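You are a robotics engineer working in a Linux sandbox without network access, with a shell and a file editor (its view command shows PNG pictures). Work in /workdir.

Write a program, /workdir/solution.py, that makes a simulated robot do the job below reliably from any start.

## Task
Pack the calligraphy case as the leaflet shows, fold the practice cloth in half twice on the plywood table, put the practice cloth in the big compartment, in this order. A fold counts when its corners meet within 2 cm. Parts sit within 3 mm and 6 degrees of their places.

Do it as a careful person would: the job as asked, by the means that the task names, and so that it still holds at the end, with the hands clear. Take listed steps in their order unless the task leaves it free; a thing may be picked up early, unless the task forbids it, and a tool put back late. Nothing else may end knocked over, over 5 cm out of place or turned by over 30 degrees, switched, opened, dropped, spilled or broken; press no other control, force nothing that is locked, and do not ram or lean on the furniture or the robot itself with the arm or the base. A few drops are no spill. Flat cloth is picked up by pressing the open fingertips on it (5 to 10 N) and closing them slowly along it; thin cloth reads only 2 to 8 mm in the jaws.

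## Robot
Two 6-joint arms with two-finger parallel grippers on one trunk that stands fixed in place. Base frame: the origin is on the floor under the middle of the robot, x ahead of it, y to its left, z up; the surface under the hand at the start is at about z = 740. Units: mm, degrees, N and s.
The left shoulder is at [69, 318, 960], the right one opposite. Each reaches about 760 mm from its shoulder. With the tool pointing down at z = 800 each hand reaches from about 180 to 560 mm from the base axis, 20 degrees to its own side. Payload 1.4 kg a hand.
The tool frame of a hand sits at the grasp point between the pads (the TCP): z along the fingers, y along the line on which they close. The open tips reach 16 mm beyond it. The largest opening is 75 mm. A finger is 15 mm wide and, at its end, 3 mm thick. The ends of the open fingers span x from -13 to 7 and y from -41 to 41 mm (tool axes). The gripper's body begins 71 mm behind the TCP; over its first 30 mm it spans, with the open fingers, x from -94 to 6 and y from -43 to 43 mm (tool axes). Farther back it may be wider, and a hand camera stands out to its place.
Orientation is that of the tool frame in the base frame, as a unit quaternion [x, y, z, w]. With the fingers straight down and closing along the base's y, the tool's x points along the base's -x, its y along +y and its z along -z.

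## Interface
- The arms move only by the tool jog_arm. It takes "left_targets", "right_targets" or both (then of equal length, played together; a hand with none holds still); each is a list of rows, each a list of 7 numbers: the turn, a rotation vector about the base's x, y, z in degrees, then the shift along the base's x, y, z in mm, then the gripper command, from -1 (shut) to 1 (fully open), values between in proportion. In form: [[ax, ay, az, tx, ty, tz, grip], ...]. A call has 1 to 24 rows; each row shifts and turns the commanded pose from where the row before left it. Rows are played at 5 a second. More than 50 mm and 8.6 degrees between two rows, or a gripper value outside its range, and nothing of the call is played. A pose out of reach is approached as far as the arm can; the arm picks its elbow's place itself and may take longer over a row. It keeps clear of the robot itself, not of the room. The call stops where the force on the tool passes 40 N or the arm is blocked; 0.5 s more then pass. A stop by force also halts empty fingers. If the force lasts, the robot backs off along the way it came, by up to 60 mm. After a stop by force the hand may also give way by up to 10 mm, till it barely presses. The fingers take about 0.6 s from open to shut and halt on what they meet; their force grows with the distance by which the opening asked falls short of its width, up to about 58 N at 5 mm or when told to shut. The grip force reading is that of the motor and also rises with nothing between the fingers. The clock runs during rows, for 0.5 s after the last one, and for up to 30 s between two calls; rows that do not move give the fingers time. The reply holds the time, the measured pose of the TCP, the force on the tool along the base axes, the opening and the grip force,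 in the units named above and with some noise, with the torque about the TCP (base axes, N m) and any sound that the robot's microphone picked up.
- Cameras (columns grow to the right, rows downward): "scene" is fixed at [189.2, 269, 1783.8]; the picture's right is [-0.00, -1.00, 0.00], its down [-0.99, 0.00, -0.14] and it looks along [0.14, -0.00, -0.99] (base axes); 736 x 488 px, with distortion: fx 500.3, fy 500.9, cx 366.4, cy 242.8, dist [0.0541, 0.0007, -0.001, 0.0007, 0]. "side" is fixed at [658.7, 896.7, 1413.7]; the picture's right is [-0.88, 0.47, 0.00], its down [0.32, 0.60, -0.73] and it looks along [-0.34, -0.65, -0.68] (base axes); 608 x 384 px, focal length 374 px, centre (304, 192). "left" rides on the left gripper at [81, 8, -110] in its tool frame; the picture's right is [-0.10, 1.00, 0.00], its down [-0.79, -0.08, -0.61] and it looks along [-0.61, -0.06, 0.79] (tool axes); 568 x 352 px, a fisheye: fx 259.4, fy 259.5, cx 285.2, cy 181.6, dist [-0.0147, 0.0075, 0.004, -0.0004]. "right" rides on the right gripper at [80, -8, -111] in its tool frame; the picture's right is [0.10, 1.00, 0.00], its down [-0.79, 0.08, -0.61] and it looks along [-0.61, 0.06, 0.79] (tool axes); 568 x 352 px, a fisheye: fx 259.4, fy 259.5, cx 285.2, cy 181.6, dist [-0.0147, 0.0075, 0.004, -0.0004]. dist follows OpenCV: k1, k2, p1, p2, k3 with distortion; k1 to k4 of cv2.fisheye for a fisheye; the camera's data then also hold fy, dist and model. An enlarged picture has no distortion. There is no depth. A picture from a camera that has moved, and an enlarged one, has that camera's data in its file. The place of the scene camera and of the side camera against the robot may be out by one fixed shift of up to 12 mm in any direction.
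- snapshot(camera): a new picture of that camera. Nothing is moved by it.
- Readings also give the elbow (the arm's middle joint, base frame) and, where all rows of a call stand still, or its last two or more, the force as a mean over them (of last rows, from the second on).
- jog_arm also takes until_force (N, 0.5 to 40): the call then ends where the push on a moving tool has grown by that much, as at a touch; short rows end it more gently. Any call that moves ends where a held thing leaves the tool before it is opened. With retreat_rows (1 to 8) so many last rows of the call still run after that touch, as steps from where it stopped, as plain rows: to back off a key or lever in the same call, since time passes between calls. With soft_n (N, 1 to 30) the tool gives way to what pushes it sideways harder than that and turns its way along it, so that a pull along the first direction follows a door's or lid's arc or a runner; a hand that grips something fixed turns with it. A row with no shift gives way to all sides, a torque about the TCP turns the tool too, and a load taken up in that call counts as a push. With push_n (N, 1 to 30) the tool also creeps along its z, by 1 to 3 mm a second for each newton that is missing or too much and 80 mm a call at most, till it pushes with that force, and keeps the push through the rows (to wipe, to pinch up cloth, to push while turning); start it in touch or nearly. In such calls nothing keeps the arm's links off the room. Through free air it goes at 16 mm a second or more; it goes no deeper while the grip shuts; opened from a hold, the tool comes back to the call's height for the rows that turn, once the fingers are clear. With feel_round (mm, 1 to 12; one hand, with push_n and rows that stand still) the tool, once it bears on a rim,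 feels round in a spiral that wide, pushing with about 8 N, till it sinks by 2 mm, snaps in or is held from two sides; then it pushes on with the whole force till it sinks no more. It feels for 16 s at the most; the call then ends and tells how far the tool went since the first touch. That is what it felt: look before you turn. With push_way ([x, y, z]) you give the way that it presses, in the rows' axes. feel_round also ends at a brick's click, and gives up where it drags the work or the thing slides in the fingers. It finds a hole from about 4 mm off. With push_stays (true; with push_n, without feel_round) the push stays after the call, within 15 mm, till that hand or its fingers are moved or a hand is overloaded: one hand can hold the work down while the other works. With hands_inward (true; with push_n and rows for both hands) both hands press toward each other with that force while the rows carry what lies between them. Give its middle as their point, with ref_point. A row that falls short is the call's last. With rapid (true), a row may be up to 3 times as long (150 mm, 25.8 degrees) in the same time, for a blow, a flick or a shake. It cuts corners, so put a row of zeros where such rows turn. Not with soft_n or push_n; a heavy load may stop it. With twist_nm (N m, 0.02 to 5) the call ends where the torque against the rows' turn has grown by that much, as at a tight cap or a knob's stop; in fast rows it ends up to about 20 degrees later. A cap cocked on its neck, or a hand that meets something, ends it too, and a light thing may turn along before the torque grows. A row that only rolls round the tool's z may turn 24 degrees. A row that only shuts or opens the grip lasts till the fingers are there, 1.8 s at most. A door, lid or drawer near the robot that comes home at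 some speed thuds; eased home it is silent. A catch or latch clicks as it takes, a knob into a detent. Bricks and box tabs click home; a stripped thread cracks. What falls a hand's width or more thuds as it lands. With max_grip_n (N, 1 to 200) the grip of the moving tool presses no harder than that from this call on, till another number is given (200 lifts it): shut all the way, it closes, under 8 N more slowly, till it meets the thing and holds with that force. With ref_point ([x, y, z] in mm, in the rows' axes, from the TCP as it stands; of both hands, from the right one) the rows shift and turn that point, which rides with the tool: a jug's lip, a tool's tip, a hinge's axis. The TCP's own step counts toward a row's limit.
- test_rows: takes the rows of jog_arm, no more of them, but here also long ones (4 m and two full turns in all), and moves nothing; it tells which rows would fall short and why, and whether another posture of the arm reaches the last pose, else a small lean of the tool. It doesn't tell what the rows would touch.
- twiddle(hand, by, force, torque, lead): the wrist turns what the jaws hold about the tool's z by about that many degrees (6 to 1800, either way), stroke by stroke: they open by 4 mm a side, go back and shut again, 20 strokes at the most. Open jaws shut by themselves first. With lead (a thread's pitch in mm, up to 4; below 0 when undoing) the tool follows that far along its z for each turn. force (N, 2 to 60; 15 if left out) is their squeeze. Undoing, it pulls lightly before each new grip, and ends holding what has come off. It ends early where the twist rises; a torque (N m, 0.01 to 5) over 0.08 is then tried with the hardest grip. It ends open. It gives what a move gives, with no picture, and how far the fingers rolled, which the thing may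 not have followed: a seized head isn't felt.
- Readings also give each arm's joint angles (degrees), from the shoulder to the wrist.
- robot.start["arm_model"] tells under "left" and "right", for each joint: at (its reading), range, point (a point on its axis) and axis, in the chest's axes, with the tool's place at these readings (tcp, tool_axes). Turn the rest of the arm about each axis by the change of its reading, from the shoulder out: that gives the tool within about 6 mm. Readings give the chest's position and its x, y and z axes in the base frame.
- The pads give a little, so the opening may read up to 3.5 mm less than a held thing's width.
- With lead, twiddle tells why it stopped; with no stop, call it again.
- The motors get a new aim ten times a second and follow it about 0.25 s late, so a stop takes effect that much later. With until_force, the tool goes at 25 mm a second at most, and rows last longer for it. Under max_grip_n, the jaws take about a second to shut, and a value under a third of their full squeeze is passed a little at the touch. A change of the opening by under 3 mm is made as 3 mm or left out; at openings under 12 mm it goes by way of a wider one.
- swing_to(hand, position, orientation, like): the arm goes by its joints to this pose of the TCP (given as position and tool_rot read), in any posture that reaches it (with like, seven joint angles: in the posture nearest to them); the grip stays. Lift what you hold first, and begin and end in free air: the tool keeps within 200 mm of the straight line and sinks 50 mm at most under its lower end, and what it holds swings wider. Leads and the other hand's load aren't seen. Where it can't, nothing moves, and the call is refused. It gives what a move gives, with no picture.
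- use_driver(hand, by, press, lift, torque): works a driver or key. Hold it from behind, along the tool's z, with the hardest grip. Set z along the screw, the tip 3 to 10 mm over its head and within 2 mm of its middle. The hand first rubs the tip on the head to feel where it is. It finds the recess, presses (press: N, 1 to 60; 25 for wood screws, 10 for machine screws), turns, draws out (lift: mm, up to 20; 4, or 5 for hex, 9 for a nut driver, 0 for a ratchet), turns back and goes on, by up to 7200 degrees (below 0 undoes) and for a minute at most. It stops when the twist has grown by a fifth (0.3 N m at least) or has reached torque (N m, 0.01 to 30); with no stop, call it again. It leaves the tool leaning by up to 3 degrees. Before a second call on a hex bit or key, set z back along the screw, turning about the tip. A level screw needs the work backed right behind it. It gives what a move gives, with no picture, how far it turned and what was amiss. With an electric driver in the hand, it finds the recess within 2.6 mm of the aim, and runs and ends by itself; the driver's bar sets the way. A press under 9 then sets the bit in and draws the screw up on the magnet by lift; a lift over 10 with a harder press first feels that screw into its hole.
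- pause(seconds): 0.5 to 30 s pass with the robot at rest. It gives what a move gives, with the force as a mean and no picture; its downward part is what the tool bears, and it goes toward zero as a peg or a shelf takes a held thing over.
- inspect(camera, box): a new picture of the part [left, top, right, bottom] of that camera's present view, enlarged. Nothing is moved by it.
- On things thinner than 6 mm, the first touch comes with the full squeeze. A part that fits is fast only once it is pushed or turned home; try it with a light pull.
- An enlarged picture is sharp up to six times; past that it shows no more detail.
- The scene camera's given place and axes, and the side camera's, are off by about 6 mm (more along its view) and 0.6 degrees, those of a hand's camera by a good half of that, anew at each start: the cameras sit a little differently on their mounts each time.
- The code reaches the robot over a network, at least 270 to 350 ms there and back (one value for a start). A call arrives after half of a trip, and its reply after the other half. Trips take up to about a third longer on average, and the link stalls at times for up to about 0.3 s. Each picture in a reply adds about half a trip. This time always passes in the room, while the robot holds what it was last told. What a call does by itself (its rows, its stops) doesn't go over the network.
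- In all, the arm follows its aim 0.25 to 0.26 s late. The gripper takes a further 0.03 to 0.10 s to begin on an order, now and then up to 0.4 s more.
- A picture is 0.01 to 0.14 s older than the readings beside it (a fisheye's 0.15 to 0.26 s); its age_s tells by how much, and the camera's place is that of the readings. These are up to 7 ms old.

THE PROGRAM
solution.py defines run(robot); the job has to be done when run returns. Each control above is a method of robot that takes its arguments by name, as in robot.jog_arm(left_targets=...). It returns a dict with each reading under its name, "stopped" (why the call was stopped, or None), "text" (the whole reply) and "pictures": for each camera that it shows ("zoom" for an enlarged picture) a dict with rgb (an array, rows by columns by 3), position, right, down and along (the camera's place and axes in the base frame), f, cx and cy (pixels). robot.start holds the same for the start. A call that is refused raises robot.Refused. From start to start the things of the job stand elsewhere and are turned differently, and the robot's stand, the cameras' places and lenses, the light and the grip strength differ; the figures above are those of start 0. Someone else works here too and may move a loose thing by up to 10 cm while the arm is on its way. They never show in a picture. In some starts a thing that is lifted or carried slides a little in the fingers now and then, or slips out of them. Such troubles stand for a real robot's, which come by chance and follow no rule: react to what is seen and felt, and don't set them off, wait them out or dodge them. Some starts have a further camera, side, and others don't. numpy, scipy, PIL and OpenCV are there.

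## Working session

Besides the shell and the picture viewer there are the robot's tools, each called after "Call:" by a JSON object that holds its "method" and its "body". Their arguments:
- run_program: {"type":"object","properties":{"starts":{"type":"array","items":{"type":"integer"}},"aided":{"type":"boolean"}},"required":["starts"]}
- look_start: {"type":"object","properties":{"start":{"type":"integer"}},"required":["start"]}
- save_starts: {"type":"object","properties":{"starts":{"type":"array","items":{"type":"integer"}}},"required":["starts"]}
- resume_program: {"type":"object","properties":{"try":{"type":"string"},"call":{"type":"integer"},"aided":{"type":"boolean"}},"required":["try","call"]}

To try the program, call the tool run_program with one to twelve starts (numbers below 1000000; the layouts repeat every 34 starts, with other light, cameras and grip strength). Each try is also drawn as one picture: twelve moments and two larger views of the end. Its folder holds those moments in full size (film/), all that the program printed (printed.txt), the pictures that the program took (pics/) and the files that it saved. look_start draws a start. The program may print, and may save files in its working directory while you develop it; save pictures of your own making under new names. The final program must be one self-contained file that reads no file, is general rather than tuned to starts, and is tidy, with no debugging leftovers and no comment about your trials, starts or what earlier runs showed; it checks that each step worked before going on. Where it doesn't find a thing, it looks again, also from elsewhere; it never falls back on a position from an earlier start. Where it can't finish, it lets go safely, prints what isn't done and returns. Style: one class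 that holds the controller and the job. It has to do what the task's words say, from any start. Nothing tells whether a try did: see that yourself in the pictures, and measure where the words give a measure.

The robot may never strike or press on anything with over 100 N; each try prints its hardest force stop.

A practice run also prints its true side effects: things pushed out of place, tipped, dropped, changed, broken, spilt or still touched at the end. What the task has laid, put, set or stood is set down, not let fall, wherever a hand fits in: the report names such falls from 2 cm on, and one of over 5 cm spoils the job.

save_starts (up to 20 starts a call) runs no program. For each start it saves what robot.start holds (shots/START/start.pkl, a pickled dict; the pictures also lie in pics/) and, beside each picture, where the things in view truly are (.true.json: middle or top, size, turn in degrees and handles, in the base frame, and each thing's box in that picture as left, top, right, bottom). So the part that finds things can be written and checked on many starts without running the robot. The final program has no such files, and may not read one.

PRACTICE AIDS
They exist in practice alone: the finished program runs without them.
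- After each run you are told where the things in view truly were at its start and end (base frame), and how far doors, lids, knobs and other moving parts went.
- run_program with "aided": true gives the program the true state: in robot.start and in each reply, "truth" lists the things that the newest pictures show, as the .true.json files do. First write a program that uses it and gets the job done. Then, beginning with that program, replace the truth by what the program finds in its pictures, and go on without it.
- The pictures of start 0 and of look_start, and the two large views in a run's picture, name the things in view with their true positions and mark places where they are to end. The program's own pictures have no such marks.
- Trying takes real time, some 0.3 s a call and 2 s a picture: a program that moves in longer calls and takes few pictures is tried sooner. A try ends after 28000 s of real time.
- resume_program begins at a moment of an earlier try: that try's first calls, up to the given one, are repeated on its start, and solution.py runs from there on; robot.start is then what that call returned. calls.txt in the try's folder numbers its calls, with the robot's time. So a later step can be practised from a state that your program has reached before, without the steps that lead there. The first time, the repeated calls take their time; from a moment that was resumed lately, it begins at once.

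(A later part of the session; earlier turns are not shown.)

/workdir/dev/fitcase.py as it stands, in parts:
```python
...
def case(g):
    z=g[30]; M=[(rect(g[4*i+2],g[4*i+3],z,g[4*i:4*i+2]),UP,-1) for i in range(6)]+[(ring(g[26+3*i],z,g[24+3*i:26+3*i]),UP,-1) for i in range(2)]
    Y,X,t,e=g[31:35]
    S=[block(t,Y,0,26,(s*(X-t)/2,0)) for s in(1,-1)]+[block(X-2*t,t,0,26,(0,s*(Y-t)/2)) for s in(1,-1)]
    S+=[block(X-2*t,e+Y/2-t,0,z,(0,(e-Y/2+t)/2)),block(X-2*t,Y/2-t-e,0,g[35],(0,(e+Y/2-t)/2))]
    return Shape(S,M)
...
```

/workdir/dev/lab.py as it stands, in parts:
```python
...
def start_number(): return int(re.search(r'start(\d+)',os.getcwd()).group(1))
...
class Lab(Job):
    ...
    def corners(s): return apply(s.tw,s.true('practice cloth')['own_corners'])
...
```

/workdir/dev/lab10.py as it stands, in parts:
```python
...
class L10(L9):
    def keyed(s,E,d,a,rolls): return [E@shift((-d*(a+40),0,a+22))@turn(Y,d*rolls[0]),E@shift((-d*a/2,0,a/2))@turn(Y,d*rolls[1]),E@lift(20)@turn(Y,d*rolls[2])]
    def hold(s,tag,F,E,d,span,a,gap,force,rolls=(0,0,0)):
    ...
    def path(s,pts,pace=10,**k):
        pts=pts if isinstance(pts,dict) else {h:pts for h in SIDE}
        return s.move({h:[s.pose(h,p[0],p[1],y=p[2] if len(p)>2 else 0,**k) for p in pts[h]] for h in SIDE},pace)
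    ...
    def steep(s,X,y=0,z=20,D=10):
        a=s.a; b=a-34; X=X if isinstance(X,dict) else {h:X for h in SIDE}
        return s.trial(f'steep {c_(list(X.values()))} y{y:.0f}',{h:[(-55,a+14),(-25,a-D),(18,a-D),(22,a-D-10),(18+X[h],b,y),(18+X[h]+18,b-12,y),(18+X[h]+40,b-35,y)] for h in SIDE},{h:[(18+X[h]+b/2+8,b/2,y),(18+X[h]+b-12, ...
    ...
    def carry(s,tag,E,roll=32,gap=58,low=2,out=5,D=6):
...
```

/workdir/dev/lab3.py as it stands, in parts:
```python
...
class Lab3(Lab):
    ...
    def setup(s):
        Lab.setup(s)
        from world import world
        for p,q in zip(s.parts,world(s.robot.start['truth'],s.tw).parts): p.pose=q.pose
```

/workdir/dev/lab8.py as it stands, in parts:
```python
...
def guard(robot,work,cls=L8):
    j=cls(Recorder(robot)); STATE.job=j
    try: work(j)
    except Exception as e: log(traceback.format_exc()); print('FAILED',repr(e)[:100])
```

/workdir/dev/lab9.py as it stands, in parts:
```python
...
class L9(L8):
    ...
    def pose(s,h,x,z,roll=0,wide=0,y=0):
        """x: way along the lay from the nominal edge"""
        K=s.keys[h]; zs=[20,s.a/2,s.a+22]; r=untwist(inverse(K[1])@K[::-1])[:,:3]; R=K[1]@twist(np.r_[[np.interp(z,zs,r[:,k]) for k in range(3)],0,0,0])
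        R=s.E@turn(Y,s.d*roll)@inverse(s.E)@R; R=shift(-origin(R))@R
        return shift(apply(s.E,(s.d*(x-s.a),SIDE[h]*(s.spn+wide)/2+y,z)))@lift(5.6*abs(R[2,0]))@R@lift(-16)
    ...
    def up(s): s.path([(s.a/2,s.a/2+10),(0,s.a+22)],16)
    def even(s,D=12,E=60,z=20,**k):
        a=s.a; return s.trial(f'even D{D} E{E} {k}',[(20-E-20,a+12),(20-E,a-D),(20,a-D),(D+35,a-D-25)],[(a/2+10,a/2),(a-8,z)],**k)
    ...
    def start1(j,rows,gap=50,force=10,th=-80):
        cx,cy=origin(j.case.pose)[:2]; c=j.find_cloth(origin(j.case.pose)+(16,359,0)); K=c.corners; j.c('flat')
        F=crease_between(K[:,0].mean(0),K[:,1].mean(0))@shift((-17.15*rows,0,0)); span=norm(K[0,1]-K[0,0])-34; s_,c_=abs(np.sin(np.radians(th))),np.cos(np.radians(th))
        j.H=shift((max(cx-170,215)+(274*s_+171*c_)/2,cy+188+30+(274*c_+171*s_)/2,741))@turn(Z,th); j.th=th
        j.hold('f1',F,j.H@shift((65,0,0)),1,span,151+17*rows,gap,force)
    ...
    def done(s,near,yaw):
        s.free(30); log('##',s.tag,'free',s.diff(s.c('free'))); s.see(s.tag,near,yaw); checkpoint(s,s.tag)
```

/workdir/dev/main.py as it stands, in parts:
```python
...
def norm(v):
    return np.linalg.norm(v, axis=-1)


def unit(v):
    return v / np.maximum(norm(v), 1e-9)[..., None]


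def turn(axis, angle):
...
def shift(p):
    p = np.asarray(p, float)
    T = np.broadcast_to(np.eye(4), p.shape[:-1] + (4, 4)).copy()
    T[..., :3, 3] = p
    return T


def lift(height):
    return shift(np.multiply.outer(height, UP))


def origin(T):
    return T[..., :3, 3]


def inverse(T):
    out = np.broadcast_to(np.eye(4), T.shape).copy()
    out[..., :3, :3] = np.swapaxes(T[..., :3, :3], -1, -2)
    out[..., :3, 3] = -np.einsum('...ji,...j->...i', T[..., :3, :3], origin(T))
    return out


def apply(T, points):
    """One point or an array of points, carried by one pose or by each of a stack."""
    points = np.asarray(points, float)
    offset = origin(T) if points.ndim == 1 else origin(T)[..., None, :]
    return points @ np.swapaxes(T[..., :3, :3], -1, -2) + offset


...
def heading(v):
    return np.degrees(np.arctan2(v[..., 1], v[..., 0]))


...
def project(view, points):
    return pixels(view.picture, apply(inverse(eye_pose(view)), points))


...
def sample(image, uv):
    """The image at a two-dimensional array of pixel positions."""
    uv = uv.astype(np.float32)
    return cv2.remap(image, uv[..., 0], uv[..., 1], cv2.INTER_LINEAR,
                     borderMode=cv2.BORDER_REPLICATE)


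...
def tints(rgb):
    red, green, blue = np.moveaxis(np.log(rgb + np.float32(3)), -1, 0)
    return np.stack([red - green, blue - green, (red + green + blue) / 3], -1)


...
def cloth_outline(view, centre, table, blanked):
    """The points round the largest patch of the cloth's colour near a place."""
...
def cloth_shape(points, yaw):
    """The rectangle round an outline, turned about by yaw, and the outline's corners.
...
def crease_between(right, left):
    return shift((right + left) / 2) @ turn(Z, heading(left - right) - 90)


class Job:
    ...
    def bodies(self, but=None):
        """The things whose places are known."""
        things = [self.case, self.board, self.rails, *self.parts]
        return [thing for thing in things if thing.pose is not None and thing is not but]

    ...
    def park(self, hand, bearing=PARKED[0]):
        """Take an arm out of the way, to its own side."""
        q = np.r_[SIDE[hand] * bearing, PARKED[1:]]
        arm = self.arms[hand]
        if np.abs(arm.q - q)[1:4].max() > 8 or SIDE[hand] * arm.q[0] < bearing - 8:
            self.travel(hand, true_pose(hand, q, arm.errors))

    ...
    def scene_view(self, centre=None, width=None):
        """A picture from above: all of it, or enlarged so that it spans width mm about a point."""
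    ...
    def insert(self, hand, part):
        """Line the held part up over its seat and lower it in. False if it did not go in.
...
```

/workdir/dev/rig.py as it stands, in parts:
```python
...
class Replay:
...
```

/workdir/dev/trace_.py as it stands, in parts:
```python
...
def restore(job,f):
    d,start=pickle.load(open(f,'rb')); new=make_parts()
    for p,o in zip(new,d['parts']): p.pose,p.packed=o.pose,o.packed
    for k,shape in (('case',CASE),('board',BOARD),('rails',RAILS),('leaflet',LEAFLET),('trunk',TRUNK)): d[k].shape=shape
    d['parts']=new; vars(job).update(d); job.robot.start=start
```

View /workdir/view/a.png

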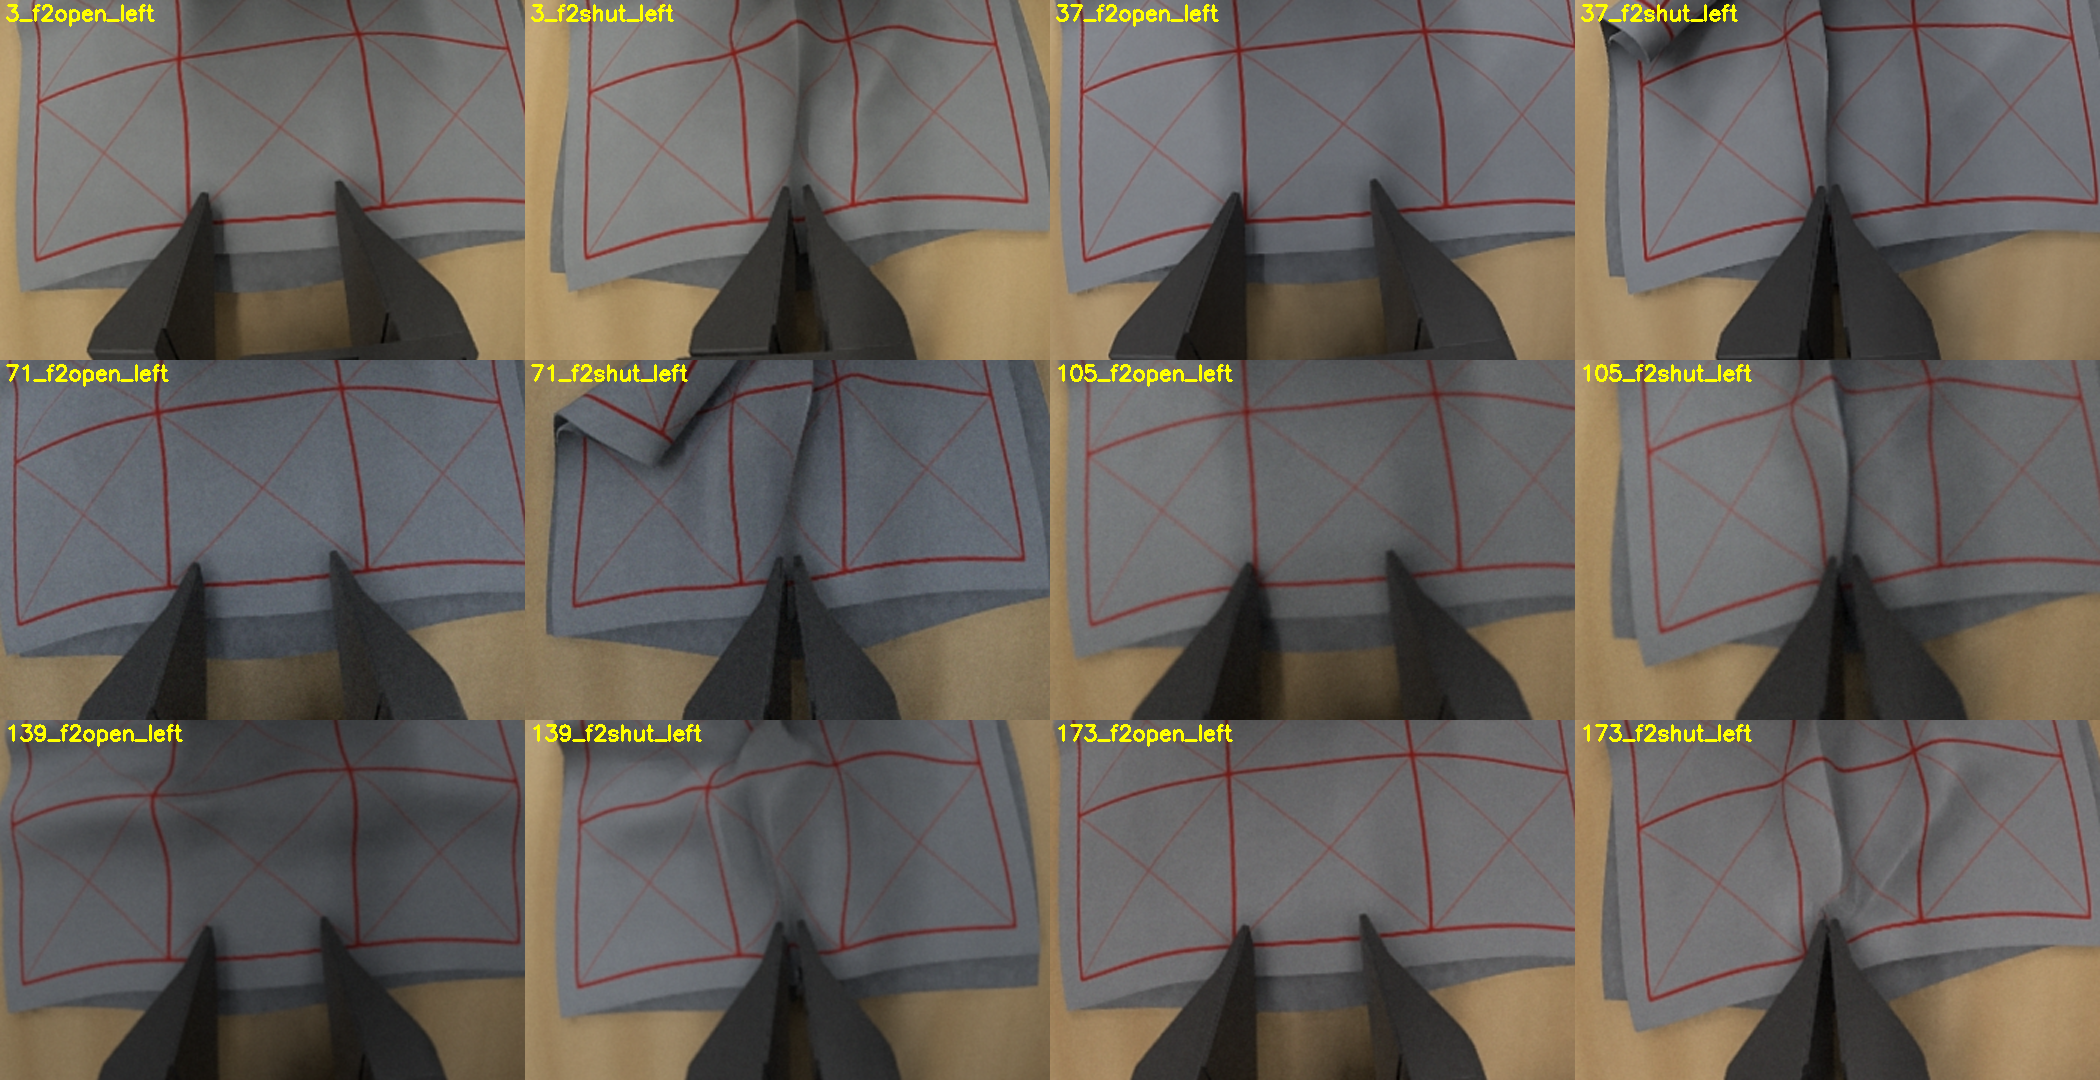

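```bash
cd /workdir; for s in 3 37 71 105 139 173 207 241; do echo == $s $(grep '## f1 pinch\|## f1 hang' runs/032_start$s/log.txt | cut -c19- | cut -c1-190); done; grep -n "def plan_view" -A14 src/20_vision.py; grep -n "def tints" -A8 src/20_vision.py; grep -n "def scene_view" -A22 src/40_control.py; grep -n "def hand_view" -A14 src/40_control.py; grep -n "def look" -A16 src/50_find.py; cat dev/trace_.py
```

```text
== 3 pinch (50, 10) open [50.1, 50.1] gaps L,R [2.3, 2.3] x R,L before [0.4 1.4] after [-1.7 0.1] span 238 hang [135,129,175,168] [[4,2],[27,0]] lean {'l': '[10,10,20]', 'r': '[-40,-20,-10]'}
== 37 pinch (50, 10) open [49.9, 49.9] gaps L,R [2.2, 2.2] x R,L before [0.2 0.4] after [ 0.7 -0.1] span 238 hang [136,130,174,166] [[7,1],[15,0]] lean {'l': '[20,0,20]', 'r': '[-40,-19,-10]'}
== 71 pinch (50, 10) open [49.9, 49.9] gaps L,R [2.6, 2.9] x R,L before [2.2 0. ] after [-1.7 -1.5] span 238 hang [135,133,176,163] [[2,0],[30,-1]] lean {'l': '[20,0,20]', 'r': '[-40,-19,-10]'}
== 105 pinch (50, 10) open [50.0, 50.0] gaps L,R [2.4, 2.4] x R,L before [ 0.9 -0.6] after [1.3 0.4] span 238 hang [136,128,174,168] [[3,0],[11,0]] lean {'l': '[10,10,20]', 'r': '[-40,-20,-10]'}
== 139 pinch (50, 10) open [50.2, 50.2] gaps L,R [2.7, 2.7] x R,L before [0.4 0.2] after [-0.2 0.4] span 238 hang [139,132,176,168] [[4,0],[10,-1]] lean {'l': '[20,10,20]', 'r': '[-40,-20,-10]'}
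== 173 pinch (50, 10) open [50.1, 50.1] gaps L,R [2.4, 2.4] x R,L before [-0. 0.2] after [0.1 2.7] span 238 hang [135,129,176,168] [[14,1],[9,1]] lean {'l': '[10,0,20]', 'r': '[-39,-19,-10]'}
== 207 pinch (50, 10) open [50.0, 50.0] gaps L,R [2.2, 2.2] x R,L before [1.4 0.2] after [-0.7 -1.5] span 238 hang [135,128,172,164] [[4,-1],[9,-2]] lean {'l': '[20,10,20]', 'r': '[-40,-20,-10]'}
== 241 pinch (50, 10) open [50.0, 50.0] gaps L,R [2.2, 2.2] x R,L before [1.8 1.2] after [-2.7 2.7] span 238 hang [138,134,175,164] [[12,3],[10,2]] lean {'l': '[30,0,20]', 'r': '[-30,-19,-10]'}
288:def plan_view(view, low, high, z, cell):
289-    """The colours on the plane at height z, rows along x and columns along y; NaN where unseen."""
290-    xs, ys = np.arange(low[0], high[0], cell), np.arange(low[1], high[1], cell)
291-    points = np.stack(np.broadcast_arrays(xs[:, None], ys, z), -1)
292-    uv = project(view, points)
293-    colour = sample(view.picture['rgb'], uv).astype(np.float32) + 1
294-    return np.where(in_picture(view, uv, 0)[..., None], colour, np.nan)
295-
296-
235:    def scene_view(self, centre=None, width=None):
236-        """A picture from above: all of it, or enlarged so that it spans width mm about a point."""
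237-        if centre is None:
238-            picture = self.robot.snapshot(camera='scene')['pictures']['scene']
239-            return make_view(picture, self.overhead, white=self.white('scene', picture))
240-        lens = self.robot.start['pictures']['scene']
241-        size = np.array(lens['rgb'].shape[1::-1], float)
242-        seen = apply(inverse(self.overhead.pose), centre)
243-        box = size * np.clip(width * lens['f'] / seen[2] / size[0], 1 / 6, 1)
244-        corner = np.clip(pixels(lens, seen) - box / 2, 0, size - box)
245-        reply = self.robot.inspect(camera='scene', box=np.r_[corner, corner + box].astype(int).tolist())
246-        picture = reply['pictures']['zoom']
247-        given = inverse(camera_pose(lens)) @ camera_pose(picture)
248-        return make_view(picture, self.overhead, given, self.whites['scene'])
249-
250-    def hand_view(self, hand):
251-        """A picture from a hand at rest, on a carrier that stands for the tool."""
252-        arm = self.arms[hand]
253-        for _ in range(4):
254-            picture = self.robot.snapshot(camera=hand)['pictures'][hand]
255-            pose = camera_pose(picture) @ inverse(arm.given_mount)
256-            crept = norm(origin(pose) - origin(forward(hand, arm.q)))
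257-            arm.q = backward(hand, pose)
250:    def hand_view(self, hand):
251-        """A picture from a hand at rest, on a carrier that stands for the tool."""
252-        arm = self.arms[hand]
253-        for _ in range(4):
254-            picture = self.robot.snapshot(camera=hand)['pictures'][hand]
255-            pose = camera_pose(picture) @ inverse(arm.given_mount)
256-            crept = norm(origin(pose) - origin(forward(hand, arm.q)))
257-            arm.q = backward(hand, pose)
258-            if crept < 1.0:
259-                break
260-        return make_view(picture, Record(pose=self.tool(hand)), arm.mount, self.white(hand, picture),
261-                         [gripper_blocker(arm.gap)])
262-
263-    def tool_doubt(self, hand):
264-        """How the tool's pose varies with the arm's errors, and the covariance that results."""
12:    def look(self, hand):
13-        """A picture from a hand, set right by the case and the board, and whether those were seen."""
14-        arm, view = self.arms[hand], self.hand_view(hand)
15-        if arm.held:
16-            arm.held.pose = self.tool(hand) @ arm.hold
17-        view.placed = self.localise(hand, view, self.landmarks(), self.bodies())
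18-        if arm.held:
19-            arm.held.pose = self.tool(hand) @ arm.hold
20-        return view
21-
22-    def search(self, part, view, enlarge):
23-        """Seek a part all over the table in a picture; its pose is None if it is not there."""
24-        others = self.bodies(part)
25-        field, blanked = height_field(others), [*others, self.leaflet]
26-        ranked = sorted((guesses(part, view, spot, part.radius, 3, field, blanked)[0]
27-                         for spot in colour_spots(part, view, self.table, blanked)),
28-                        key=lambda guess: -guess.score)
"""dev only: logging of the part handling"""
from rig import *
import rig
def tru(name):
    t=STATE.truth if isinstance(STATE.truth,list) else STATE.truth.get('things',[]) if STATE.truth else []
    key={'beige brush':'beige writing brush','brown brush':'brown writing brush','paperweight':'brass paperweight','paste pot':'seal paste pot','ink stone':'ink stone','pot cover':'paste pot cover','stone cover':'ink stone cover','seal':'stone seal','ink bottle':'black ink bottle'}.get(name)
    return [(x['centre'],x['yaw'],x['tilt']) for x in t if x['name']==key]
def pose(T): return 'None' if T is None else f'{origin(T).round(1)} yaw {heading(T[:3,0]):.1f} lean {angle_between(T[:3,2],UP):.1f}'
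def save(view,bodies,tag,others=(),scale=2):
    os.makedirs('ov',exist_ok=True); cv2.imwrite(f'ov/{STATE.n:04d}_{tag}.jpg',draw(view,[b for b in bodies if b.pose is not None],scale,others),[cv2.IMWRITE_JPEG_QUALITY,88])
def rec(r,part,view,spot,reach,field,others,expected=None):
    log('recognise',part.name,f'merit {r.merit:.2f}',[(round(float(f.edges),2),round(float(f.colour),2)) for f in r.fits[:5]],pose(r.pose),'moved',None if expected is None else (origin(r.pose)-origin(expected)).round(1),'true',tru(part.name))
    if expected is not None: save(view,[part],'rec',others)
after(M,'recognise',rec)
def planned(r,s,part): 
    T=part.pose@r.entry.pose; log('PLAN',part.name,r.hand,'grasp',origin(r.grasp.pose).round(1),'cost',r.grasp.cost,'' if r.entry is r.grasp else 'ASKEW %s'%untwist(inverse(r.grasp.pose)@r.entry.pose).round(),'tool',origin(T).round(),'tilt',round(angle_between(T[:3,2],-UP)),'q',true_links(r.hand,T,s.arms[r.hand].errors).round())
after(Job,'plan',planned)
after(Job,'destination',lambda r,s,part,plan:log('dest',pose(inverse(s.case.pose)@r[0]),r[1]))
after(Job,'pick',lambda r,s,part,plan:log('PICK',part.name,r,'gap',s.arms[plan.hand].gap))
def pre_hold(s,hand,view,resting=False): return s.arms[hand].hold,time.process_time()
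def held(r,p,s,hand,view,resting=False):
    arm=s.arms[hand]; part=arm.held; d=untwist(arm.hold@inverse(p[0])); d[3:]=origin(arm.hold)-origin(p[0])
    txt=''
    if hand=='right' and not resting:
        f=s.misfit(part,part.pose); txt=f'beside {f.beside:.2f} above {f.above:.1f} off {untwist(inverse(f.seat)@part.pose)}'
    log('hold',hand,r,LAST.fit.count,LAST.fit.share,'change',d,txt,'cpu',round(time.process_time()-p[1],2),'true',tru(part.name),'est',pose(part.pose)); save(view,[part,s.case,s.board],'hold',s.bodies(part))
after(Job,'measure_hold',held,pre_hold)
after(Job,'insert',lambda r,s,hand,part:log('INSERT',part.name,r))
def packed(r,s,part):
    f=s.misfit(part,part.pose); log('PACKED',part.name,f'beside {f.beside:.2f} above {f.above:.2f}')
after(Job,'pack',packed)
after(Job,'set_gap',lambda r,s,hand,gap,*a,**k:log('gap',hand,gap,'->',s.arms[hand].gap))
after(Job,'survey',lambda r,s:log('SURVEY',[(p.name,None if p.pose is None else origin(p.pose).round().tolist()) for p in s.parts if not p.packed]))
def guarded(robot,fn):
    robot=Recorder(robot); job=STATE.job=Job(robot)
    try: fn(job)
    except Exception as e:
        log(traceback.format_exc()); print('FAILED',repr(e)[:200],'at call',STATE.n)
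after(Job,'aim',lambda r,s,hand,part,seat:log('aim mm',(r[0]*r[1])[[1,3,4,5]]))
def checkpoint(job,tag):
    d={k:v for k,v in vars(job).items() if k!='robot'}; pickle.dump((d,job.robot.start),open(f'ck_{STATE.n}_{tag}.pkl','wb'))
def restore(job,f):
    d,start=pickle.load(open(f,'rb')); new=make_parts()
    for p,o in zip(new,d['parts']): p.pose,p.packed=o.pose,o.packed
    for k,shape in (('case',CASE),('board',BOARD),('rails',RAILS),('leaflet',LEAFLET),('trunk',TRUNK)): d[k].shape=shape
    d['parts']=new; vars(job).update(d); job.robot.start=start
```

```bash
cd /workdir; sed -n 1,60p dev/rig.py; grep -n "def tints" -A6 src/*.py | cut -d- -f3-; grep -n "def project" -A6 src/20_vision.py;  grep -n "def sample" -A8 src/20_vision.py; grep -n "def make_view" -A12 src/20_vision.py; ls runs/032_start37/pics | head -50 | tr '\n' ' '; ls runs/032_start37/*.pkl
```

```text
"""dev only: recording proxy, replay, tracing, drawing"""
import os
os.environ['OMP_NUM_THREADS']=os.environ['OPENBLAS_NUM_THREADS']='1'
import sys,pickle,time,copy,functools,traceback,numpy as np,cv2
sys.path.insert(0,'/workdir/dev')
import main as M
from main import *
np.set_printoptions(precision=2,suppress=True,linewidth=220)
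def pack(r):
    r=dict(r); r['pictures']={k:{**p,'rgb':cv2.imencode('.png',p['rgb'],[cv2.IMWRITE_PNG_COMPRESSION,1])[1]} for k,p in (r.get('pictures') or {}).items()}; return r
def unpack(r):
    r=dict(r); r['pictures']={k:{**p,'rgb':cv2.imdecode(p['rgb'],1)} for k,p in (r.get('pictures') or {}).items()}; return r
STATE=Record(f=None,n=0,t=0,truth={},depth=0,job=None)
def log(*a):
    print(f'[{STATE.n:3d} {STATE.t:5.0f}]'+' '*STATE.depth,*a,file=STATE.f or sys.stdout,flush=True)
def seen(r):
    STATE.t=r.get('time_s',STATE.t)
    if r.get('truth'): STATE.truth=r['truth']
class Recorder:
    def __init__(s,robot):
        s.robot=robot; s.start=robot.start; s.Refused=robot.Refused; s.f=open('calls.pkl','wb'); pickle.dump(('start',{},pack(s.start)),s.f); STATE.f=open('log.txt','w'); seen(s.start)
    def __getattr__(s,name):
        def call(**kw):
            try: r=getattr(s.robot,name)(**kw)
            except s.Refused as e:
                log('REFUSED',name,e); pickle.dump((name,kw,str(e)),s.f); s.f.flush(); raise
            STATE.n+=1; seen(r); pickle.dump((name,kw,pack(r)),s.f); s.f.flush()
            if r.get('stopped') or 'out of reach' in r.get('text',''): log('STOP',name,r['text'][:300].replace('\n',' | '))
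            return r
        return call
def calls(d):
    f=open(d+'/calls.pkl','rb'); out=[]
    while True:
        try: out.append(pickle.load(f))
        except (EOFError,pickle.UnpicklingError): return out
class Done(BaseException): pass
class Replay:
    class Refused(Exception): pass
    def __init__(s,d,until=None): s.c=calls(d); s.start=unpack(s.c[0][2]); s.k=0; s.until=until; STATE.n=0; seen(s.start)
    def __getattr__(s,name):
        def call(**kw):
            s.k+=1
            if s.k>=len(s.c) or s.c[s.k][0]!=name or (s.until and STATE.n>=s.until): raise Done(s.k,name)
            r=s.c[s.k][2]
            if isinstance(r,str): raise s.Refused(r)
            STATE.n+=1; seen(r); return unpack(r)
        return call
def after(owner,name,fn,before=None):
    old=getattr(owner,name); static=isinstance(getattr(owner,'__dict__',{}).get(name),staticmethod)
    @functools.wraps(old)
    def new(*a,**k):
        pre=before(*a,**k) if before else None
        r=old(*a,**k)
        try: fn(r,*a,**k) if not before else fn(r,pre,*a,**k)
        except Exception: log('trace error',traceback.format_exc())
        return r
    setattr(owner,name,staticmethod(new) if static else new)
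def draw(view,bodies,scale=1,others=(),colour=(0,255,0)):
    im=cv2.resize(view.picture['rgb'][:,:,::-1],None,fx=scale,fy=scale,interpolation=cv2.INTER_CUBIC)
    for b in bodies:
src/37_search.py:25:def tints(rgb):
    red, green, blue = np.moveaxis(np.log(rgb + np.float32(3)), -1, 0)
    return np.stack([red - green, blue - green, (red + green + blue) / 3], -1)


def white_point(rgb):
    """The tints of a neutral grey in this picture, judged by the plywood."""
134:def project(view, points):
135-    return pixels(view.picture, apply(inverse(eye_pose(view)), points))
136-
137-
138-def in_picture(view, uv, margin=3):
139-    lens = view.picture
140-    size = np.array(lens['rgb'].shape[1::-1])
147:def sample(image, uv):
148-    """The image at a two-dimensional array of pixel positions."""
149-    uv = uv.astype(np.float32)
150-    return cv2.remap(image, uv[..., 0], uv[..., 1], cv2.INTER_LINEAR,
151-                     borderMode=cv2.BORDER_REPLICATE)
152-
153-
154-def outline(view, body, spacing, others=()):
155-    """Points along the body's visible edges, spacing pixels apart, and their outward normals.
96:def make_view(picture, carrier, mount=np.eye(4), white=None, blockers=()):
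97-    """A picture from a camera that sits at mount on a carrier (anything with a pose).
98-
99-    The blockers are shapes that ride on the carrier and hide part of the picture.
100-    """
101-    smooth = cv2.GaussianBlur((picture['rgb'].astype(np.float32) / 255) ** 0.75, (0, 0), 0.7)
102-    return Record(picture=picture, image=smooth, carrier=carrier, mount=mount, white=white,
103-                  blockers=blockers)
104-
105-
106-def riders(view):
107-    return [Record(shape=shape, pose=view.carrier.pose) for shape in view.blockers]
108-
000_left.json 000_left.png 000_right.json 000_right.png 000_scene.json 000_scene.png 000_side.json 000_side.png 003_scene.json 003_scene.png 004_zoom.json 004_zoom.png 005_zoom.json 005_zoom.png 009_right.json 009_right.png 012_right.json 012_right.png 016_right.json 016_right.png 021_left.json 021_left.png 022_left.json 022_left.png 026_left.json 026_left.png 027_left.json 027_left.png 031_left.json 031_left.png 032_left.json 032_left.png 036_left.json 036_left.png 039_left.json 039_left.png 040_left.json 040_left.png 046_zoom.json 046_zoom.png 047_scene.json 047_scene.png 049_left.json 049_left.png 050_left.json 050_left.png 053_right.json 053_right.png 060_left.json 060_left.png runs/032_start37/calls.pkl
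runs/032_start37/ck_161_f2.pkl
runs/032_start37/ck_97_f1.pkl
```

```bash
cd /workdir; cat > dev/lab11.py <<'E'
from lab10 import *
def profile(view,frame,xs,ys):
    P=apply(frame,np.stack(np.broadcast_arrays(xs[:,None],ys,0.),-1))
    return np.median(tints(sample(view.picture['rgb'],project(view,P)))-view.white,axis=1)
def open_edge(view,frame):
    """x of the lower and of the upper layer's edge"""
    xs=np.arange(-30,70,.5); t=profile(view,frame,xs,np.arange(-22,23,2.)); red=t[:,0]
    k=np.flatnonzero((red<.3)&(np.abs(t[:,1]-.07)<.17))[0]; rest=slice(k+14,k+100); line=k+14+red[rest].argmax()
    return xs[k],xs[line]-BORDER,t
BORDER=15.5
class L11(L10):
    def find_cloth(s,near,yaw=0):
        for hand in SIDE: s.park(hand,50)
        inside=near[1]<apply(s.case.pose,(0,188,0))[1]; s.view=s.scene_view(near,640)
        return cloth_shape(cloth_outline(s.view,near,s.table,[s.leaflet,*s.bodies(s.case if inside else None)]),yaw)
    def fold_one(j):
        j.start1(1); X={'left':-15.,'right':-29.}
        for k in range(3):
            Q=apply(inverse(j.E),j.steep(X,0)); m={'left':Q[3,0]-Q[0,0]+2,'right':Q[2,0]-Q[1,0]+3}
            if max(map(abs,m.values()))<7 or k==2: break
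            for h in X: X[h]+=.45*m[h]
            j.up()
        j.done(origin(j.H),j.th)
    def start2(j,rows,gap,force,out,rolls,inner=18):
        cx,cy=origin(j.case.pose)[:2]; c=j.find_cloth(origin(j.H),j.th); K=c.corners; u=unit(K[1].mean(0)-K[0].mean(0))
        O=shift(K[0].mean(0))@turn(Z,heading(u)); low,top,_=open_edge(j.view,O)
        left,right=apply(O,(top-out,0,0)),K[1].mean(0)-inner*u; span=norm(left-right); F=lift(1)@crease_between(right,left)@shift((17.1*rows,0,0)); j.span=span
        log('## edges',low,top,'size',c.size.round(),'out',out)
        j.E2=shift((340,cy+188+140,741)); j.hold('f2',F,j.E2,-1,span,137-gap/2+6+17*rows,gap,force,rolls)
if __name__=='__main__':
    import glob
    for st in (3,37,71,105,139,173,207):
        d=f'/workdir/runs/032_start{st}'; ck=glob.glob(d+'/ck_*_f1.pkl')[0]; n=int(ck.split('_')[-2]); R=Replay(d); j=L11.__new__(L11); j.robot=R; restore(j,ck)
        R.k=[k for k,c in enumerate(R.c) if c[0]=='inspect' and k>=n][0]-1; j.park=lambda *a:0
        c=j.find_cloth(origin(j.H),j.th); K=c.corners; u=unit(K[1].mean(0)-K[0].mean(0)); O=shift(K[0].mean(0))@turn(Z,heading(u)); low,top,t=open_edge(j.view,O)
        print(st,low,top,c.size.round(),(t[30:110:3,2]*100).round().astype(int).tolist())
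E
python dev/lab11.py
```

```text
3 -10.5 3.0 [178. 280.] [6, 5, 5, -14, -20, -21, -22, -20, -22, -22, -22, -23, -26, -22, -1, -1, -2, -1, -1, -1, -1, 1, -47, -9, -1, 0, 0]
37 -9.0 2.0 [175. 280.] [4, 3, 2, -2, -15, -25, -26, -26, -26, -28, -29, -31, -35, -7, -6, -5, -5, -5, -5, -5, -4, -20, -53, -3, -4, -4, -4]
71 -11.0 5.0 [177. 282.] [4, 2, 0, -26, -25, -26, -25, -26, -26, -25, -25, -26, -27, -30, -34, -3, -5, -5, -5, -5, -5, -5, -5, -17, -63, -4, -5]
105 -7.5 4.5 [176. 280.] [8, 8, 6, 3, -1, -19, -23, -23, -23, -23, -25, -25, -26, -30, -34, -2, -3, -2, -3, -3, -3, -3, -2, -28, -25, -1, -2]
139 -9.5 -1.5 [158. 280.] [3, 3, 0, -2, -24, -28, -28, -29, -31, -34, -38, -6, -8, -7, -7, -7, -7, -7, -5, -49, -22, -6, -5, -5, -4, -4, -5]
173 -9.5 4.0 [178. 283.] [6, 4, 2, 2, -22, -25, -24, -24, -24, -24, -24, -25, -28, -33, -14, -3, -4, -4, -4, -3, -3, -3, -3, -57, -3, -3, -3]
207 -9.0 4.5 [177. 279.] [5, 4, 2, 0, -12, -26, -26, -26, -25, -26, -26, -26, -27, -31, -23, -5, -4, -5, -5, -4, -5, -4, -3, -52, -10, -5, -4]
```

```bash
cd /workdir; sed -i 's/^BORDER=15.5/BORDER=13.7/' dev/lab11.py; sed -i 's/def keyed(s,E,d,a,rolls): return \[E@shift((-d\*(a+40),0,a+22))/def keyed(s,E,d,a,rolls): return [E@shift((-d*(a+56),0,a+22))/' dev/lab10.py; cat > solution.py <<'E'
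import sys; sys.path.insert(0,'/workdir/dev')
from lab11 import *
def work(j):
    j.setup(); out,gap,rows=[(0,50,0),(4,50,1),(0,70,1),(4,70,0),(2,50,0),(-3,60,1)][start_number()//34%6]
    j.fold_one()
    j.start2(rows,gap,10,out,(0,0,0) if rows else (40,35,25))
    if not rows:
        for k in [dict(D=12),dict(D=0),dict(D=22)]: j.even(**k); j.up()
        j.even(D=6)
    else:
        X=0.
        for k in range(4):
            Q=apply(inverse(j.E),j.steep(X))[:,0]; m=(Q[0]+Q[3]-Q[1]-Q[2])/2
            if abs(m)<4 or k==3: break
            X=max(X+.7*m,-45); j.up()
    j.done(apply(j.E2,(55,0,0)),0)
    C=j.corners()
    if norm(C[:,None]-C).max()>60: return
    j.carry('c1',j.E2)
    j.carry('c2',j.case.pose@shift((-60,95,5)))
def run(robot): guard(robot,work,L11)
E
python -c "import solution"; grep -c "a+56" dev/lab10.py
```

```text
1
```

Call:
{"method": "run_program", "body": {"starts": [3,37,71,105,139,173], "aided": true}}

```text
start 3: the program ran to its end; ended at 405 s after 201 calls; force stops 1, the hardest at 40 N; side effects: none; picture: runs/033_start3/film.png
truly, at the start (base frame, mm): beige writing brush middle [413.0, 528.0, 764.0], turned -90.0 degrees; brass paperweight middle [498.0, 610.0, 749.0], turned -85.0 degrees; brown writing brush middle [413.0, 488.0, 764.0], turned -90.0 degrees; brass paperweight middle [529.0, 567.0, 758.0], turned -81.0 degrees; ink stone middle [238.0, 375.0, 758.0], turned -5.0 degrees; black ink bottle middle [486.0, 443.0, 782.0], turned -90.0 degrees; stone seal middle [558.0, 520.0, 777.0], turned 13.0 degrees; seal paste pot middle [512.0, 383.0, 760.0], turned 121.0 degrees; ink stone cover middle [408.0, 405.0, 757.0], turned -90.0 degrees; paste pot cover middle [548.0, 467.0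, 763.0], turned -90.0 degrees; practice cloth middle [414.0, 170.0, 741.0], its own corners [[240.0, 314.0, 741.0], [237.0, 40.0, 741.0], [580.0, 32.0, 741.0], [583.0, 305.0, 741.0]], 100% lying open; plywood table top [598.0, 155.0, 740.0], turned 90.0 degrees; big compartment top [398.0, -95.0, 744.0], turned -90.0 degrees; calligraphy case middle [398.0, -190.0, 753.0], turned -90.0 degrees; calligraphy parts board middle [413.0, 475.0, 750.0], turned -90.0 degrees
truly, at the end (base frame, mm): beige writing brush middle [413.0, 528.0, 764.0], turned -90.0 degrees; brass paperweight middle [498.0, 610.0, 749.0], turned -85.0 degrees; brown writing brush middle [413.0, 488.0, 764.0], turned -90.0 degrees; brass paperweight middle [529.0, 567.0, 758.0], turned -81.0 degrees; ink stone middle [238.0, 375.0, 758.0], turned -5.0 degrees; black ink bottle middle [486.0, 443.0, 782.0], turned -90.0 degrees; stone seal middle [558.0, 520.0, 777.0], turned 13.0 degrees; seal paste pot middle [512.0, 383.0, 760.0], turned 121.0 degrees; ink stone cover middle [408.0, 405.0, 757.0], turned -90.0 degrees; paste pot cover middle [548.0, 467.0, 763.0], turned -90.0 degrees; practice cloth middle [400.0, -103.0, 752.0], its own corners [[458.0, -45.0, 750.0], [461.0, -57.0, 745.0], [472.0, -8.0, 755.0], [474.0, -23.0, 748.0]], 28% lying open; plywood table top [598.0, 155.0, 740.0], turned 90.0 degrees; big compartment top [398.0, -95.0, 744.0], turned -90.0 degrees; letter rail middle [371.0, -602.0, 759.0], turned -90.0 degrees; blue letter tile middle [438.0, -539.0, 780.0], turned -90.0 degrees; orange letter tile middle [438.0, -581.0, 780.0], turned -90.0 degrees

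start 37: the program ran to its end; ended at 330 s after 164 calls; force stops 1, the hardest at 40 N; side effects: none; picture: runs/033_start37/film.png
truly, at the start (base frame, mm): beige writing brush middle [413.0, 528.0, 764.0], turned -90.0 degrees; brass paperweight middle [498.0, 610.0, 749.0], turned -85.0 degrees; brown writing brush middle [413.0, 488.0, 764.0], turned -90.0 degrees; brass paperweight middle [529.0, 567.0, 758.0], turned -81.0 degrees; ink stone middle [238.0, 375.0, 758.0], turned -5.0 degrees; black ink bottle middle [486.0, 443.0, 782.0], turned -90.0 degrees; stone seal middle [558.0, 520.0, 777.0], turned 13.0 degrees; seal paste pot middle [512.0, 383.0, 760.0], turned 121.0 degrees; ink stone cover middle [408.0, 405.0, 757.0], turned -90.0 degrees; paste pot cover middle [548.0, 467.0, 763.0], turned -90.0 degrees; practice cloth middle [414.0, 170.0, 741.0], its own corners [[240.0, 314.0, 741.0], [237.0, 40.0, 741.0], [580.0, 32.0, 741.0], [583.0, 305.0, 741.0]], 100% lying open; plywood table top [598.0, 155.0, 740.0], turned 90.0 degrees; big compartment top [398.0, -95.0, 744.0], turned -90.0 degrees; calligraphy parts board middle [413.0, 475.0, 750.0], turned -90.0 degrees; calligraphy case middle [398.0, -190.0, 753.0], turned -90.0 degrees
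truly, at the end (base frame, mm): beige writing brush middle [413.0, 528.0, 764.0], turned -90.0 degrees; brass paperweight middle [498.0, 610.0, 749.0], turned -85.0 degrees; brown writing brush middle [413.0, 488.0, 764.0], turned -90.0 degrees; brass paperweight middle [529.0, 567.0, 758.0], turned -81.0 degrees; ink stone middle [238.0, 375.0, 758.0], turned -5.0 degrees; black ink bottle middle [486.0, 443.0, 782.0], turned -90.0 degrees; stone seal middle [558.0, 520.0, 777.0], turned 13.0 degrees; seal paste pot middle [512.0, 383.0, 760.0], turned 121.0 degrees; ink stone cover middle [408.0, 405.0, 757.0], turned -90.0 degrees; paste pot cover middle [548.0, 467.0, 763.0], turned -90.0 degrees; practice cloth middle [415.0, 92.0, 756.0], its own corners [[473.0, 137.0, 741.0], [444.0, 63.0, 741.0], [480.0, 110.0, 741.0], [473.0, 121.0, 741.0]], 17% lying open; plywood table top [598.0, 155.0, 740.0], turned 90.0 degrees; big compartment top [398.0, -95.0, 744.0], turned -90.0 degrees; letter rail middle [371.0, -602.0, 759.0], turned -90.0 degrees; blue letter tile middle [438.0, -539.0, 780.0], turned -90.0 degrees; orange letter tile middle [438.0, -581.0, 780.0], turned -90.0 degrees

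start 71: the program ran to its end; ended at 236 s after 119 calls; force stops 0; side effects: none; picture: runs/033_start71/film.png
truly, at the start (base frame, mm): beige writing brush middle [413.0, 528.0, 764.0], turned -90.0 degrees; brass paperweight middle [498.0, 610.0, 749.0], turned -85.0 degrees; brown writing brush middle [413.0, 488.0, 764.0], turned -90.0 degrees; brass paperweight middle [529.0, 567.0, 758.0], turned -81.0 degrees; ink stone middle [238.0, 375.0, 758.0], turned -5.0 degrees; black ink bottle middle [486.0, 443.0, 782.0], turned -90.0 degrees; stone seal middle [558.0, 520.0, 777.0], turned 13.0 degrees; seal paste pot middle [512.0, 383.0, 760.0], turned 121.0 degrees; ink stone cover middle [408.0, 405.0, 757.0], turned -90.0 degrees; paste pot cover middle [548.0, 467.0, 763.0], turned -90.0 degrees; practice cloth middle [414.0, 169.0, 741.0], its own corners [[240.0, 314.0, 741.0], [237.0, 40.0, 741.0], [580.0, 32.0, 741.0], [583.0, 305.0, 741.0]], 100% lying open; plywood table top [598.0, 155.0, 740.0], turned 90.0 degrees; big compartment top [398.0, -95.0, 744.0], turned -90.0 degrees; calligraphy parts board middle [413.0, 475.0, 750.0], turned -90.0 degrees; calligraphy case middle [398.0, -190.0, 753.0], turned -90.0 degrees
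truly, at the end (base frame, mm): beige writing brush middle [413.0, 528.0, 764.0], turned -90.0 degrees; brass paperweight middle [498.0, 610.0, 749.0], turned -85.0 degrees; brown writing brush middle [413.0, 488.0, 764.0], turned -90.0 degrees; brass paperweight middle [529.0, 567.0, 758.0], turned -81.0 degrees; ink stone middle [238.0, 375.0, 758.0], turned -5.0 degrees; black ink bottle middle [486.0, 443.0, 782.0], turned -90.0 degrees; stone seal middle [558.0, 520.0, 777.0], turned 13.0 degrees; seal paste pot middle [512.0, 383.0, 760.0], turned 121.0 degrees; ink stone cover middle [408.0, 405.0, 757.0], turned -90.0 degrees; paste pot cover middle [548.0, 467.0, 763.0], turned -90.0 degrees; practice cloth middle [356.0, 135.0, 752.0], its own corners [[426.0, 214.0, 742.0], [412.0, 200.0, 741.0], [432.0, 211.0, 741.0], [411.0, 213.0, 744.0]], 22% lying open; plywood table top [598.0, 155.0, 740.0], turned 90.0 degrees; big compartment top [398.0, -95.0, 744.0], turned -90.0 degrees; letter rail middle [371.0, -602.0, 759.0], turned -90.0 degrees; blue letter tile middle [438.0, -539.0, 780.0], turned -90.0 degrees; orange letter tile middle [438.0, -581.0, 780.0], turned -90.0 degrees

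start 105: the program ran to its end; ended at 440 s after 198 calls; force stops 0; side effects: none; picture: runs/033_start105/film.png
truly, at the start (base frame, mm): beige writing brush middle [413.0, 528.0, 764.0], turned -90.0 degrees; brass paperweight middle [498.0, 610.0, 749.0], turned -85.0 degrees; brown writing brush middle [413.0, 488.0, 764.0], turned -90.0 degrees; brass paperweight middle [529.0, 567.0, 758.0], turned -81.0 degrees; ink stone middle [238.0, 375.0, 758.0], turned -5.0 degrees; black ink bottle middle [486.0, 443.0, 782.0], turned -90.0 degrees; stone seal middle [558.0, 520.0, 777.0], turned 13.0 degrees; seal paste pot middle [512.0, 383.0, 760.0], turned 121.0 degrees; ink stone cover middle [408.0, 405.0, 757.0], turned -90.0 degrees; paste pot cover middle [548.0, 467.0, 763.0], turned -90.0 degrees; practice cloth middle [414.0, 169.0, 741.0], its own corners [[240.0, 314.0, 741.0], [237.0, 40.0, 741.0], [580.0, 32.0, 741.0], [583.0, 305.0, 741.0]], 100% lying open; plywood table top [598.0, 155.0, 740.0], turned 90.0 degrees; big compartment top [398.0, -95.0, 744.0], turned -90.0 degrees; calligraphy parts board middle [413.0, 475.0, 750.0], turned -90.0 degrees; calligraphy case middle [398.0, -190.0, 753.0], turned -90.0 degrees
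truly, at the end (base frame, mm): beige writing brush middle [413.0, 528.0, 764.0], turned -90.0 degrees; brass paperweight middle [498.0, 610.0, 749.0], turned -85.0 degrees; brown writing brush middle [413.0, 488.0, 764.0], turned -90.0 degrees; brass paperweight middle [529.0, 567.0, 758.0], turned -81.0 degrees; ink stone middle [238.0, 375.0, 758.0], turned -5.0 degrees; black ink bottle middle [486.0, 443.0, 782.0], turned -90.0 degrees; stone seal middle [558.0, 520.0, 777.0], turned 13.0 degrees; seal paste pot middle [512.0, 383.0, 760.0], turned 121.0 degrees; ink stone cover middle [408.0, 405.0, 757.0], turned -90.0 degrees; paste pot cover middle [548.0, 467.0, 763.0], turned -90.0 degrees; practice cloth middle [412.0, -140.0, 766.0], its own corners [[473.0, -131.0, 746.0], [463.0, -125.0, 747.0], [475.0, -130.0, 745.0], [483.0, -144.0, 748.0]], 18% lying open; plywood table top [598.0, 155.0, 740.0], turned 90.0 degrees; big compartment top [398.0, -95.0, 744.0], turned -90.0 degrees; letter rail middle [371.0, -602.0, 759.0], turned -90.0 degrees; blue letter tile middle [438.0, -539.0, 780.0], turned -90.0 degrees; orange letter tile middle [438.0, -581.0, 780.0], turned -90.0 degrees

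start 139: the program ran to its end; ended at 446 s after 217 calls; force stops 0; side effects: none; picture: runs/033_start139/film.png
truly, at the start (base frame, mm): beige writing brush middle [413.0, 528.0, 764.0], turned -90.0 degrees; brass paperweight middle [498.0, 610.0, 749.0], turned -85.0 degrees; brown writing brush middle [413.0, 488.0, 764.0], turned -90.0 degrees; brass paperweight middle [529.0, 567.0, 758.0], turned -81.0 degrees; ink stone middle [238.0, 375.0, 758.0], turned -5.0 degrees; black ink bottle middle [486.0, 443.0, 782.0], turned -90.0 degrees; stone seal middle [558.0, 520.0, 777.0], turned 13.0 degrees; seal paste pot middle [512.0, 383.0, 760.0], turned 121.0 degrees; ink stone cover middle [408.0, 405.0, 757.0], turned -90.0 degrees; paste pot cover middle [548.0, 467.0, 763.0], turned -90.0 degrees; practice cloth middle [414.0, 169.0, 741.0], its own corners [[240.0, 314.0, 741.0], [237.0, 40.0, 741.0], [580.0, 32.0, 741.0], [583.0, 305.0, 741.0]], 100% lying open; plywood table top [598.0, 155.0, 740.0], turned 90.0 degrees; big compartment top [398.0, -95.0, 744.0], turned -90.0 degrees; calligraphy parts board middle [413.0, 475.0, 750.0], turned -90.0 degrees; calligraphy case middle [398.0, -190.0, 753.0], turned -90.0 degrees
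truly, at the end (base frame, mm): beige writing brush middle [413.0, 528.0, 764.0], turned -90.0 degrees; brass paperweight middle [498.0, 610.0, 749.0], turned -85.0 degrees; brown writing brush middle [413.0, 488.0, 764.0], turned -90.0 degrees; brass paperweight middle [529.0, 567.0, 758.0], turned -81.0 degrees; ink stone middle [238.0, 375.0, 758.0], turned -5.0 degrees; black ink bottle middle [486.0, 443.0, 782.0], turned -90.0 degrees; stone seal middle [558.0, 520.0, 777.0], turned 13.0 degrees; seal paste pot middle [512.0, 383.0, 760.0], turned 121.0 degrees; ink stone cover middle [408.0, 405.0, 757.0], turned -90.0 degrees; paste pot cover middle [548.0, 467.0, 763.0], turned -90.0 degrees; practice cloth middle [394.0, -93.0, 750.0], its own corners [[461.0, -8.0, 745.0], [448.0, -17.0, 745.0], [467.0, -22.0, 745.0], [468.0, -17.0, 747.0]], 27% lying open; plywood table top [598.0, 155.0, 740.0], turned 90.0 degrees; big compartment top [398.0, -95.0, 744.0], turned -90.0 degrees; letter rail middle [371.0, -602.0, 759.0], turned -90.0 degrees; blue letter tile middle [438.0, -539.0, 780.0], turned -90.0 degrees; orange letter tile middle [438.0, -581.0, 780.0], turned -90.0 degrees

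start 173: the program ran to its end; ended at 443 s after 209 calls; force stops 0; side effects: none; picture: runs/033_start173/film.png
truly, at the start (base frame, mm): beige writing brush middle [413.0, 528.0, 764.0], turned -90.0 degrees; brass paperweight middle [498.0, 610.0, 749.0], turned -85.0 degrees; brown writing brush middle [413.0, 488.0, 764.0], turned -90.0 degrees; brass paperweight middle [529.0, 567.0, 758.0], turned -81.0 degrees; ink stone middle [238.0, 375.0, 758.0], turned -5.0 degrees; black ink bottle middle [486.0, 443.0, 782.0], turned -90.0 degrees; stone seal middle [558.0, 520.0, 777.0], turned 13.0 degrees; seal paste pot middle [512.0, 383.0, 760.0], turned 121.0 degrees; ink stone cover middle [408.0, 405.0, 757.0], turned -90.0 degrees; paste pot cover middle [548.0, 467.0, 763.0], turned -90.0 degrees; practice cloth middle [414.0, 169.0, 741.0], its own corners [[240.0, 314.0, 741.0], [237.0, 40.0, 741.0], [580.0, 32.0, 741.0], [583.0, 305.0, 741.0]], 100% lying open; plywood table top [598.0, 155.0, 740.0], turned 90.0 degrees; big compartment top [398.0, -95.0, 744.0], turned -90.0 degrees; calligraphy case middle [398.0, -190.0, 753.0], turned -90.0 degrees; calligraphy parts board middle [413.0, 475.0, 750.0], turned -90.0 degrees
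truly, at the end (base frame, mm): beige writing brush middle [413.0, 528.0, 764.0], turned -90.0 degrees; brass paperweight middle [498.0, 610.0, 749.0], turned -85.0 degrees; brown writing brush middle [413.0, 488.0, 764.0], turned -90.0 degrees; brass paperweight middle [529.0, 567.0, 758.0], turned -81.0 degrees; ink stone middle [238.0, 375.0, 758.0], turned -5.0 degrees; black ink bottle middle [486.0, 443.0, 782.0], turned -90.0 degrees; stone seal middle [558.0, 520.0, 777.0], turned 13.0 degrees; seal paste pot middle [512.0, 383.0, 760.0], turned 121.0 degrees; ink stone cover middle [408.0, 405.0, 757.0], turned -90.0 degrees; paste pot cover middle [548.0, 467.0, 763.0], turned -90.0 degrees; practice cloth middle [408.0, -102.0, 750.0], its own corners [[458.0, -15.0, 748.0], [486.0, -35.0, 745.0], [487.0, -23.0, 746.0], [457.0, -22.0, 747.0]], 27% lying open; plywood table top [598.0, 155.0, 740.0], turned 90.0 degrees; big compartment top [398.0, -95.0, 744.0], turned -90.0 degrees; letter rail middle [371.0, -602.0, 759.0], turned -90.0 degrees; blue letter tile middle [438.0, -539.0, 780.0], turned -90.0 degrees; orange letter tile middle [438.0, -581.0, 780.0], turned -90.0 degrees
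```

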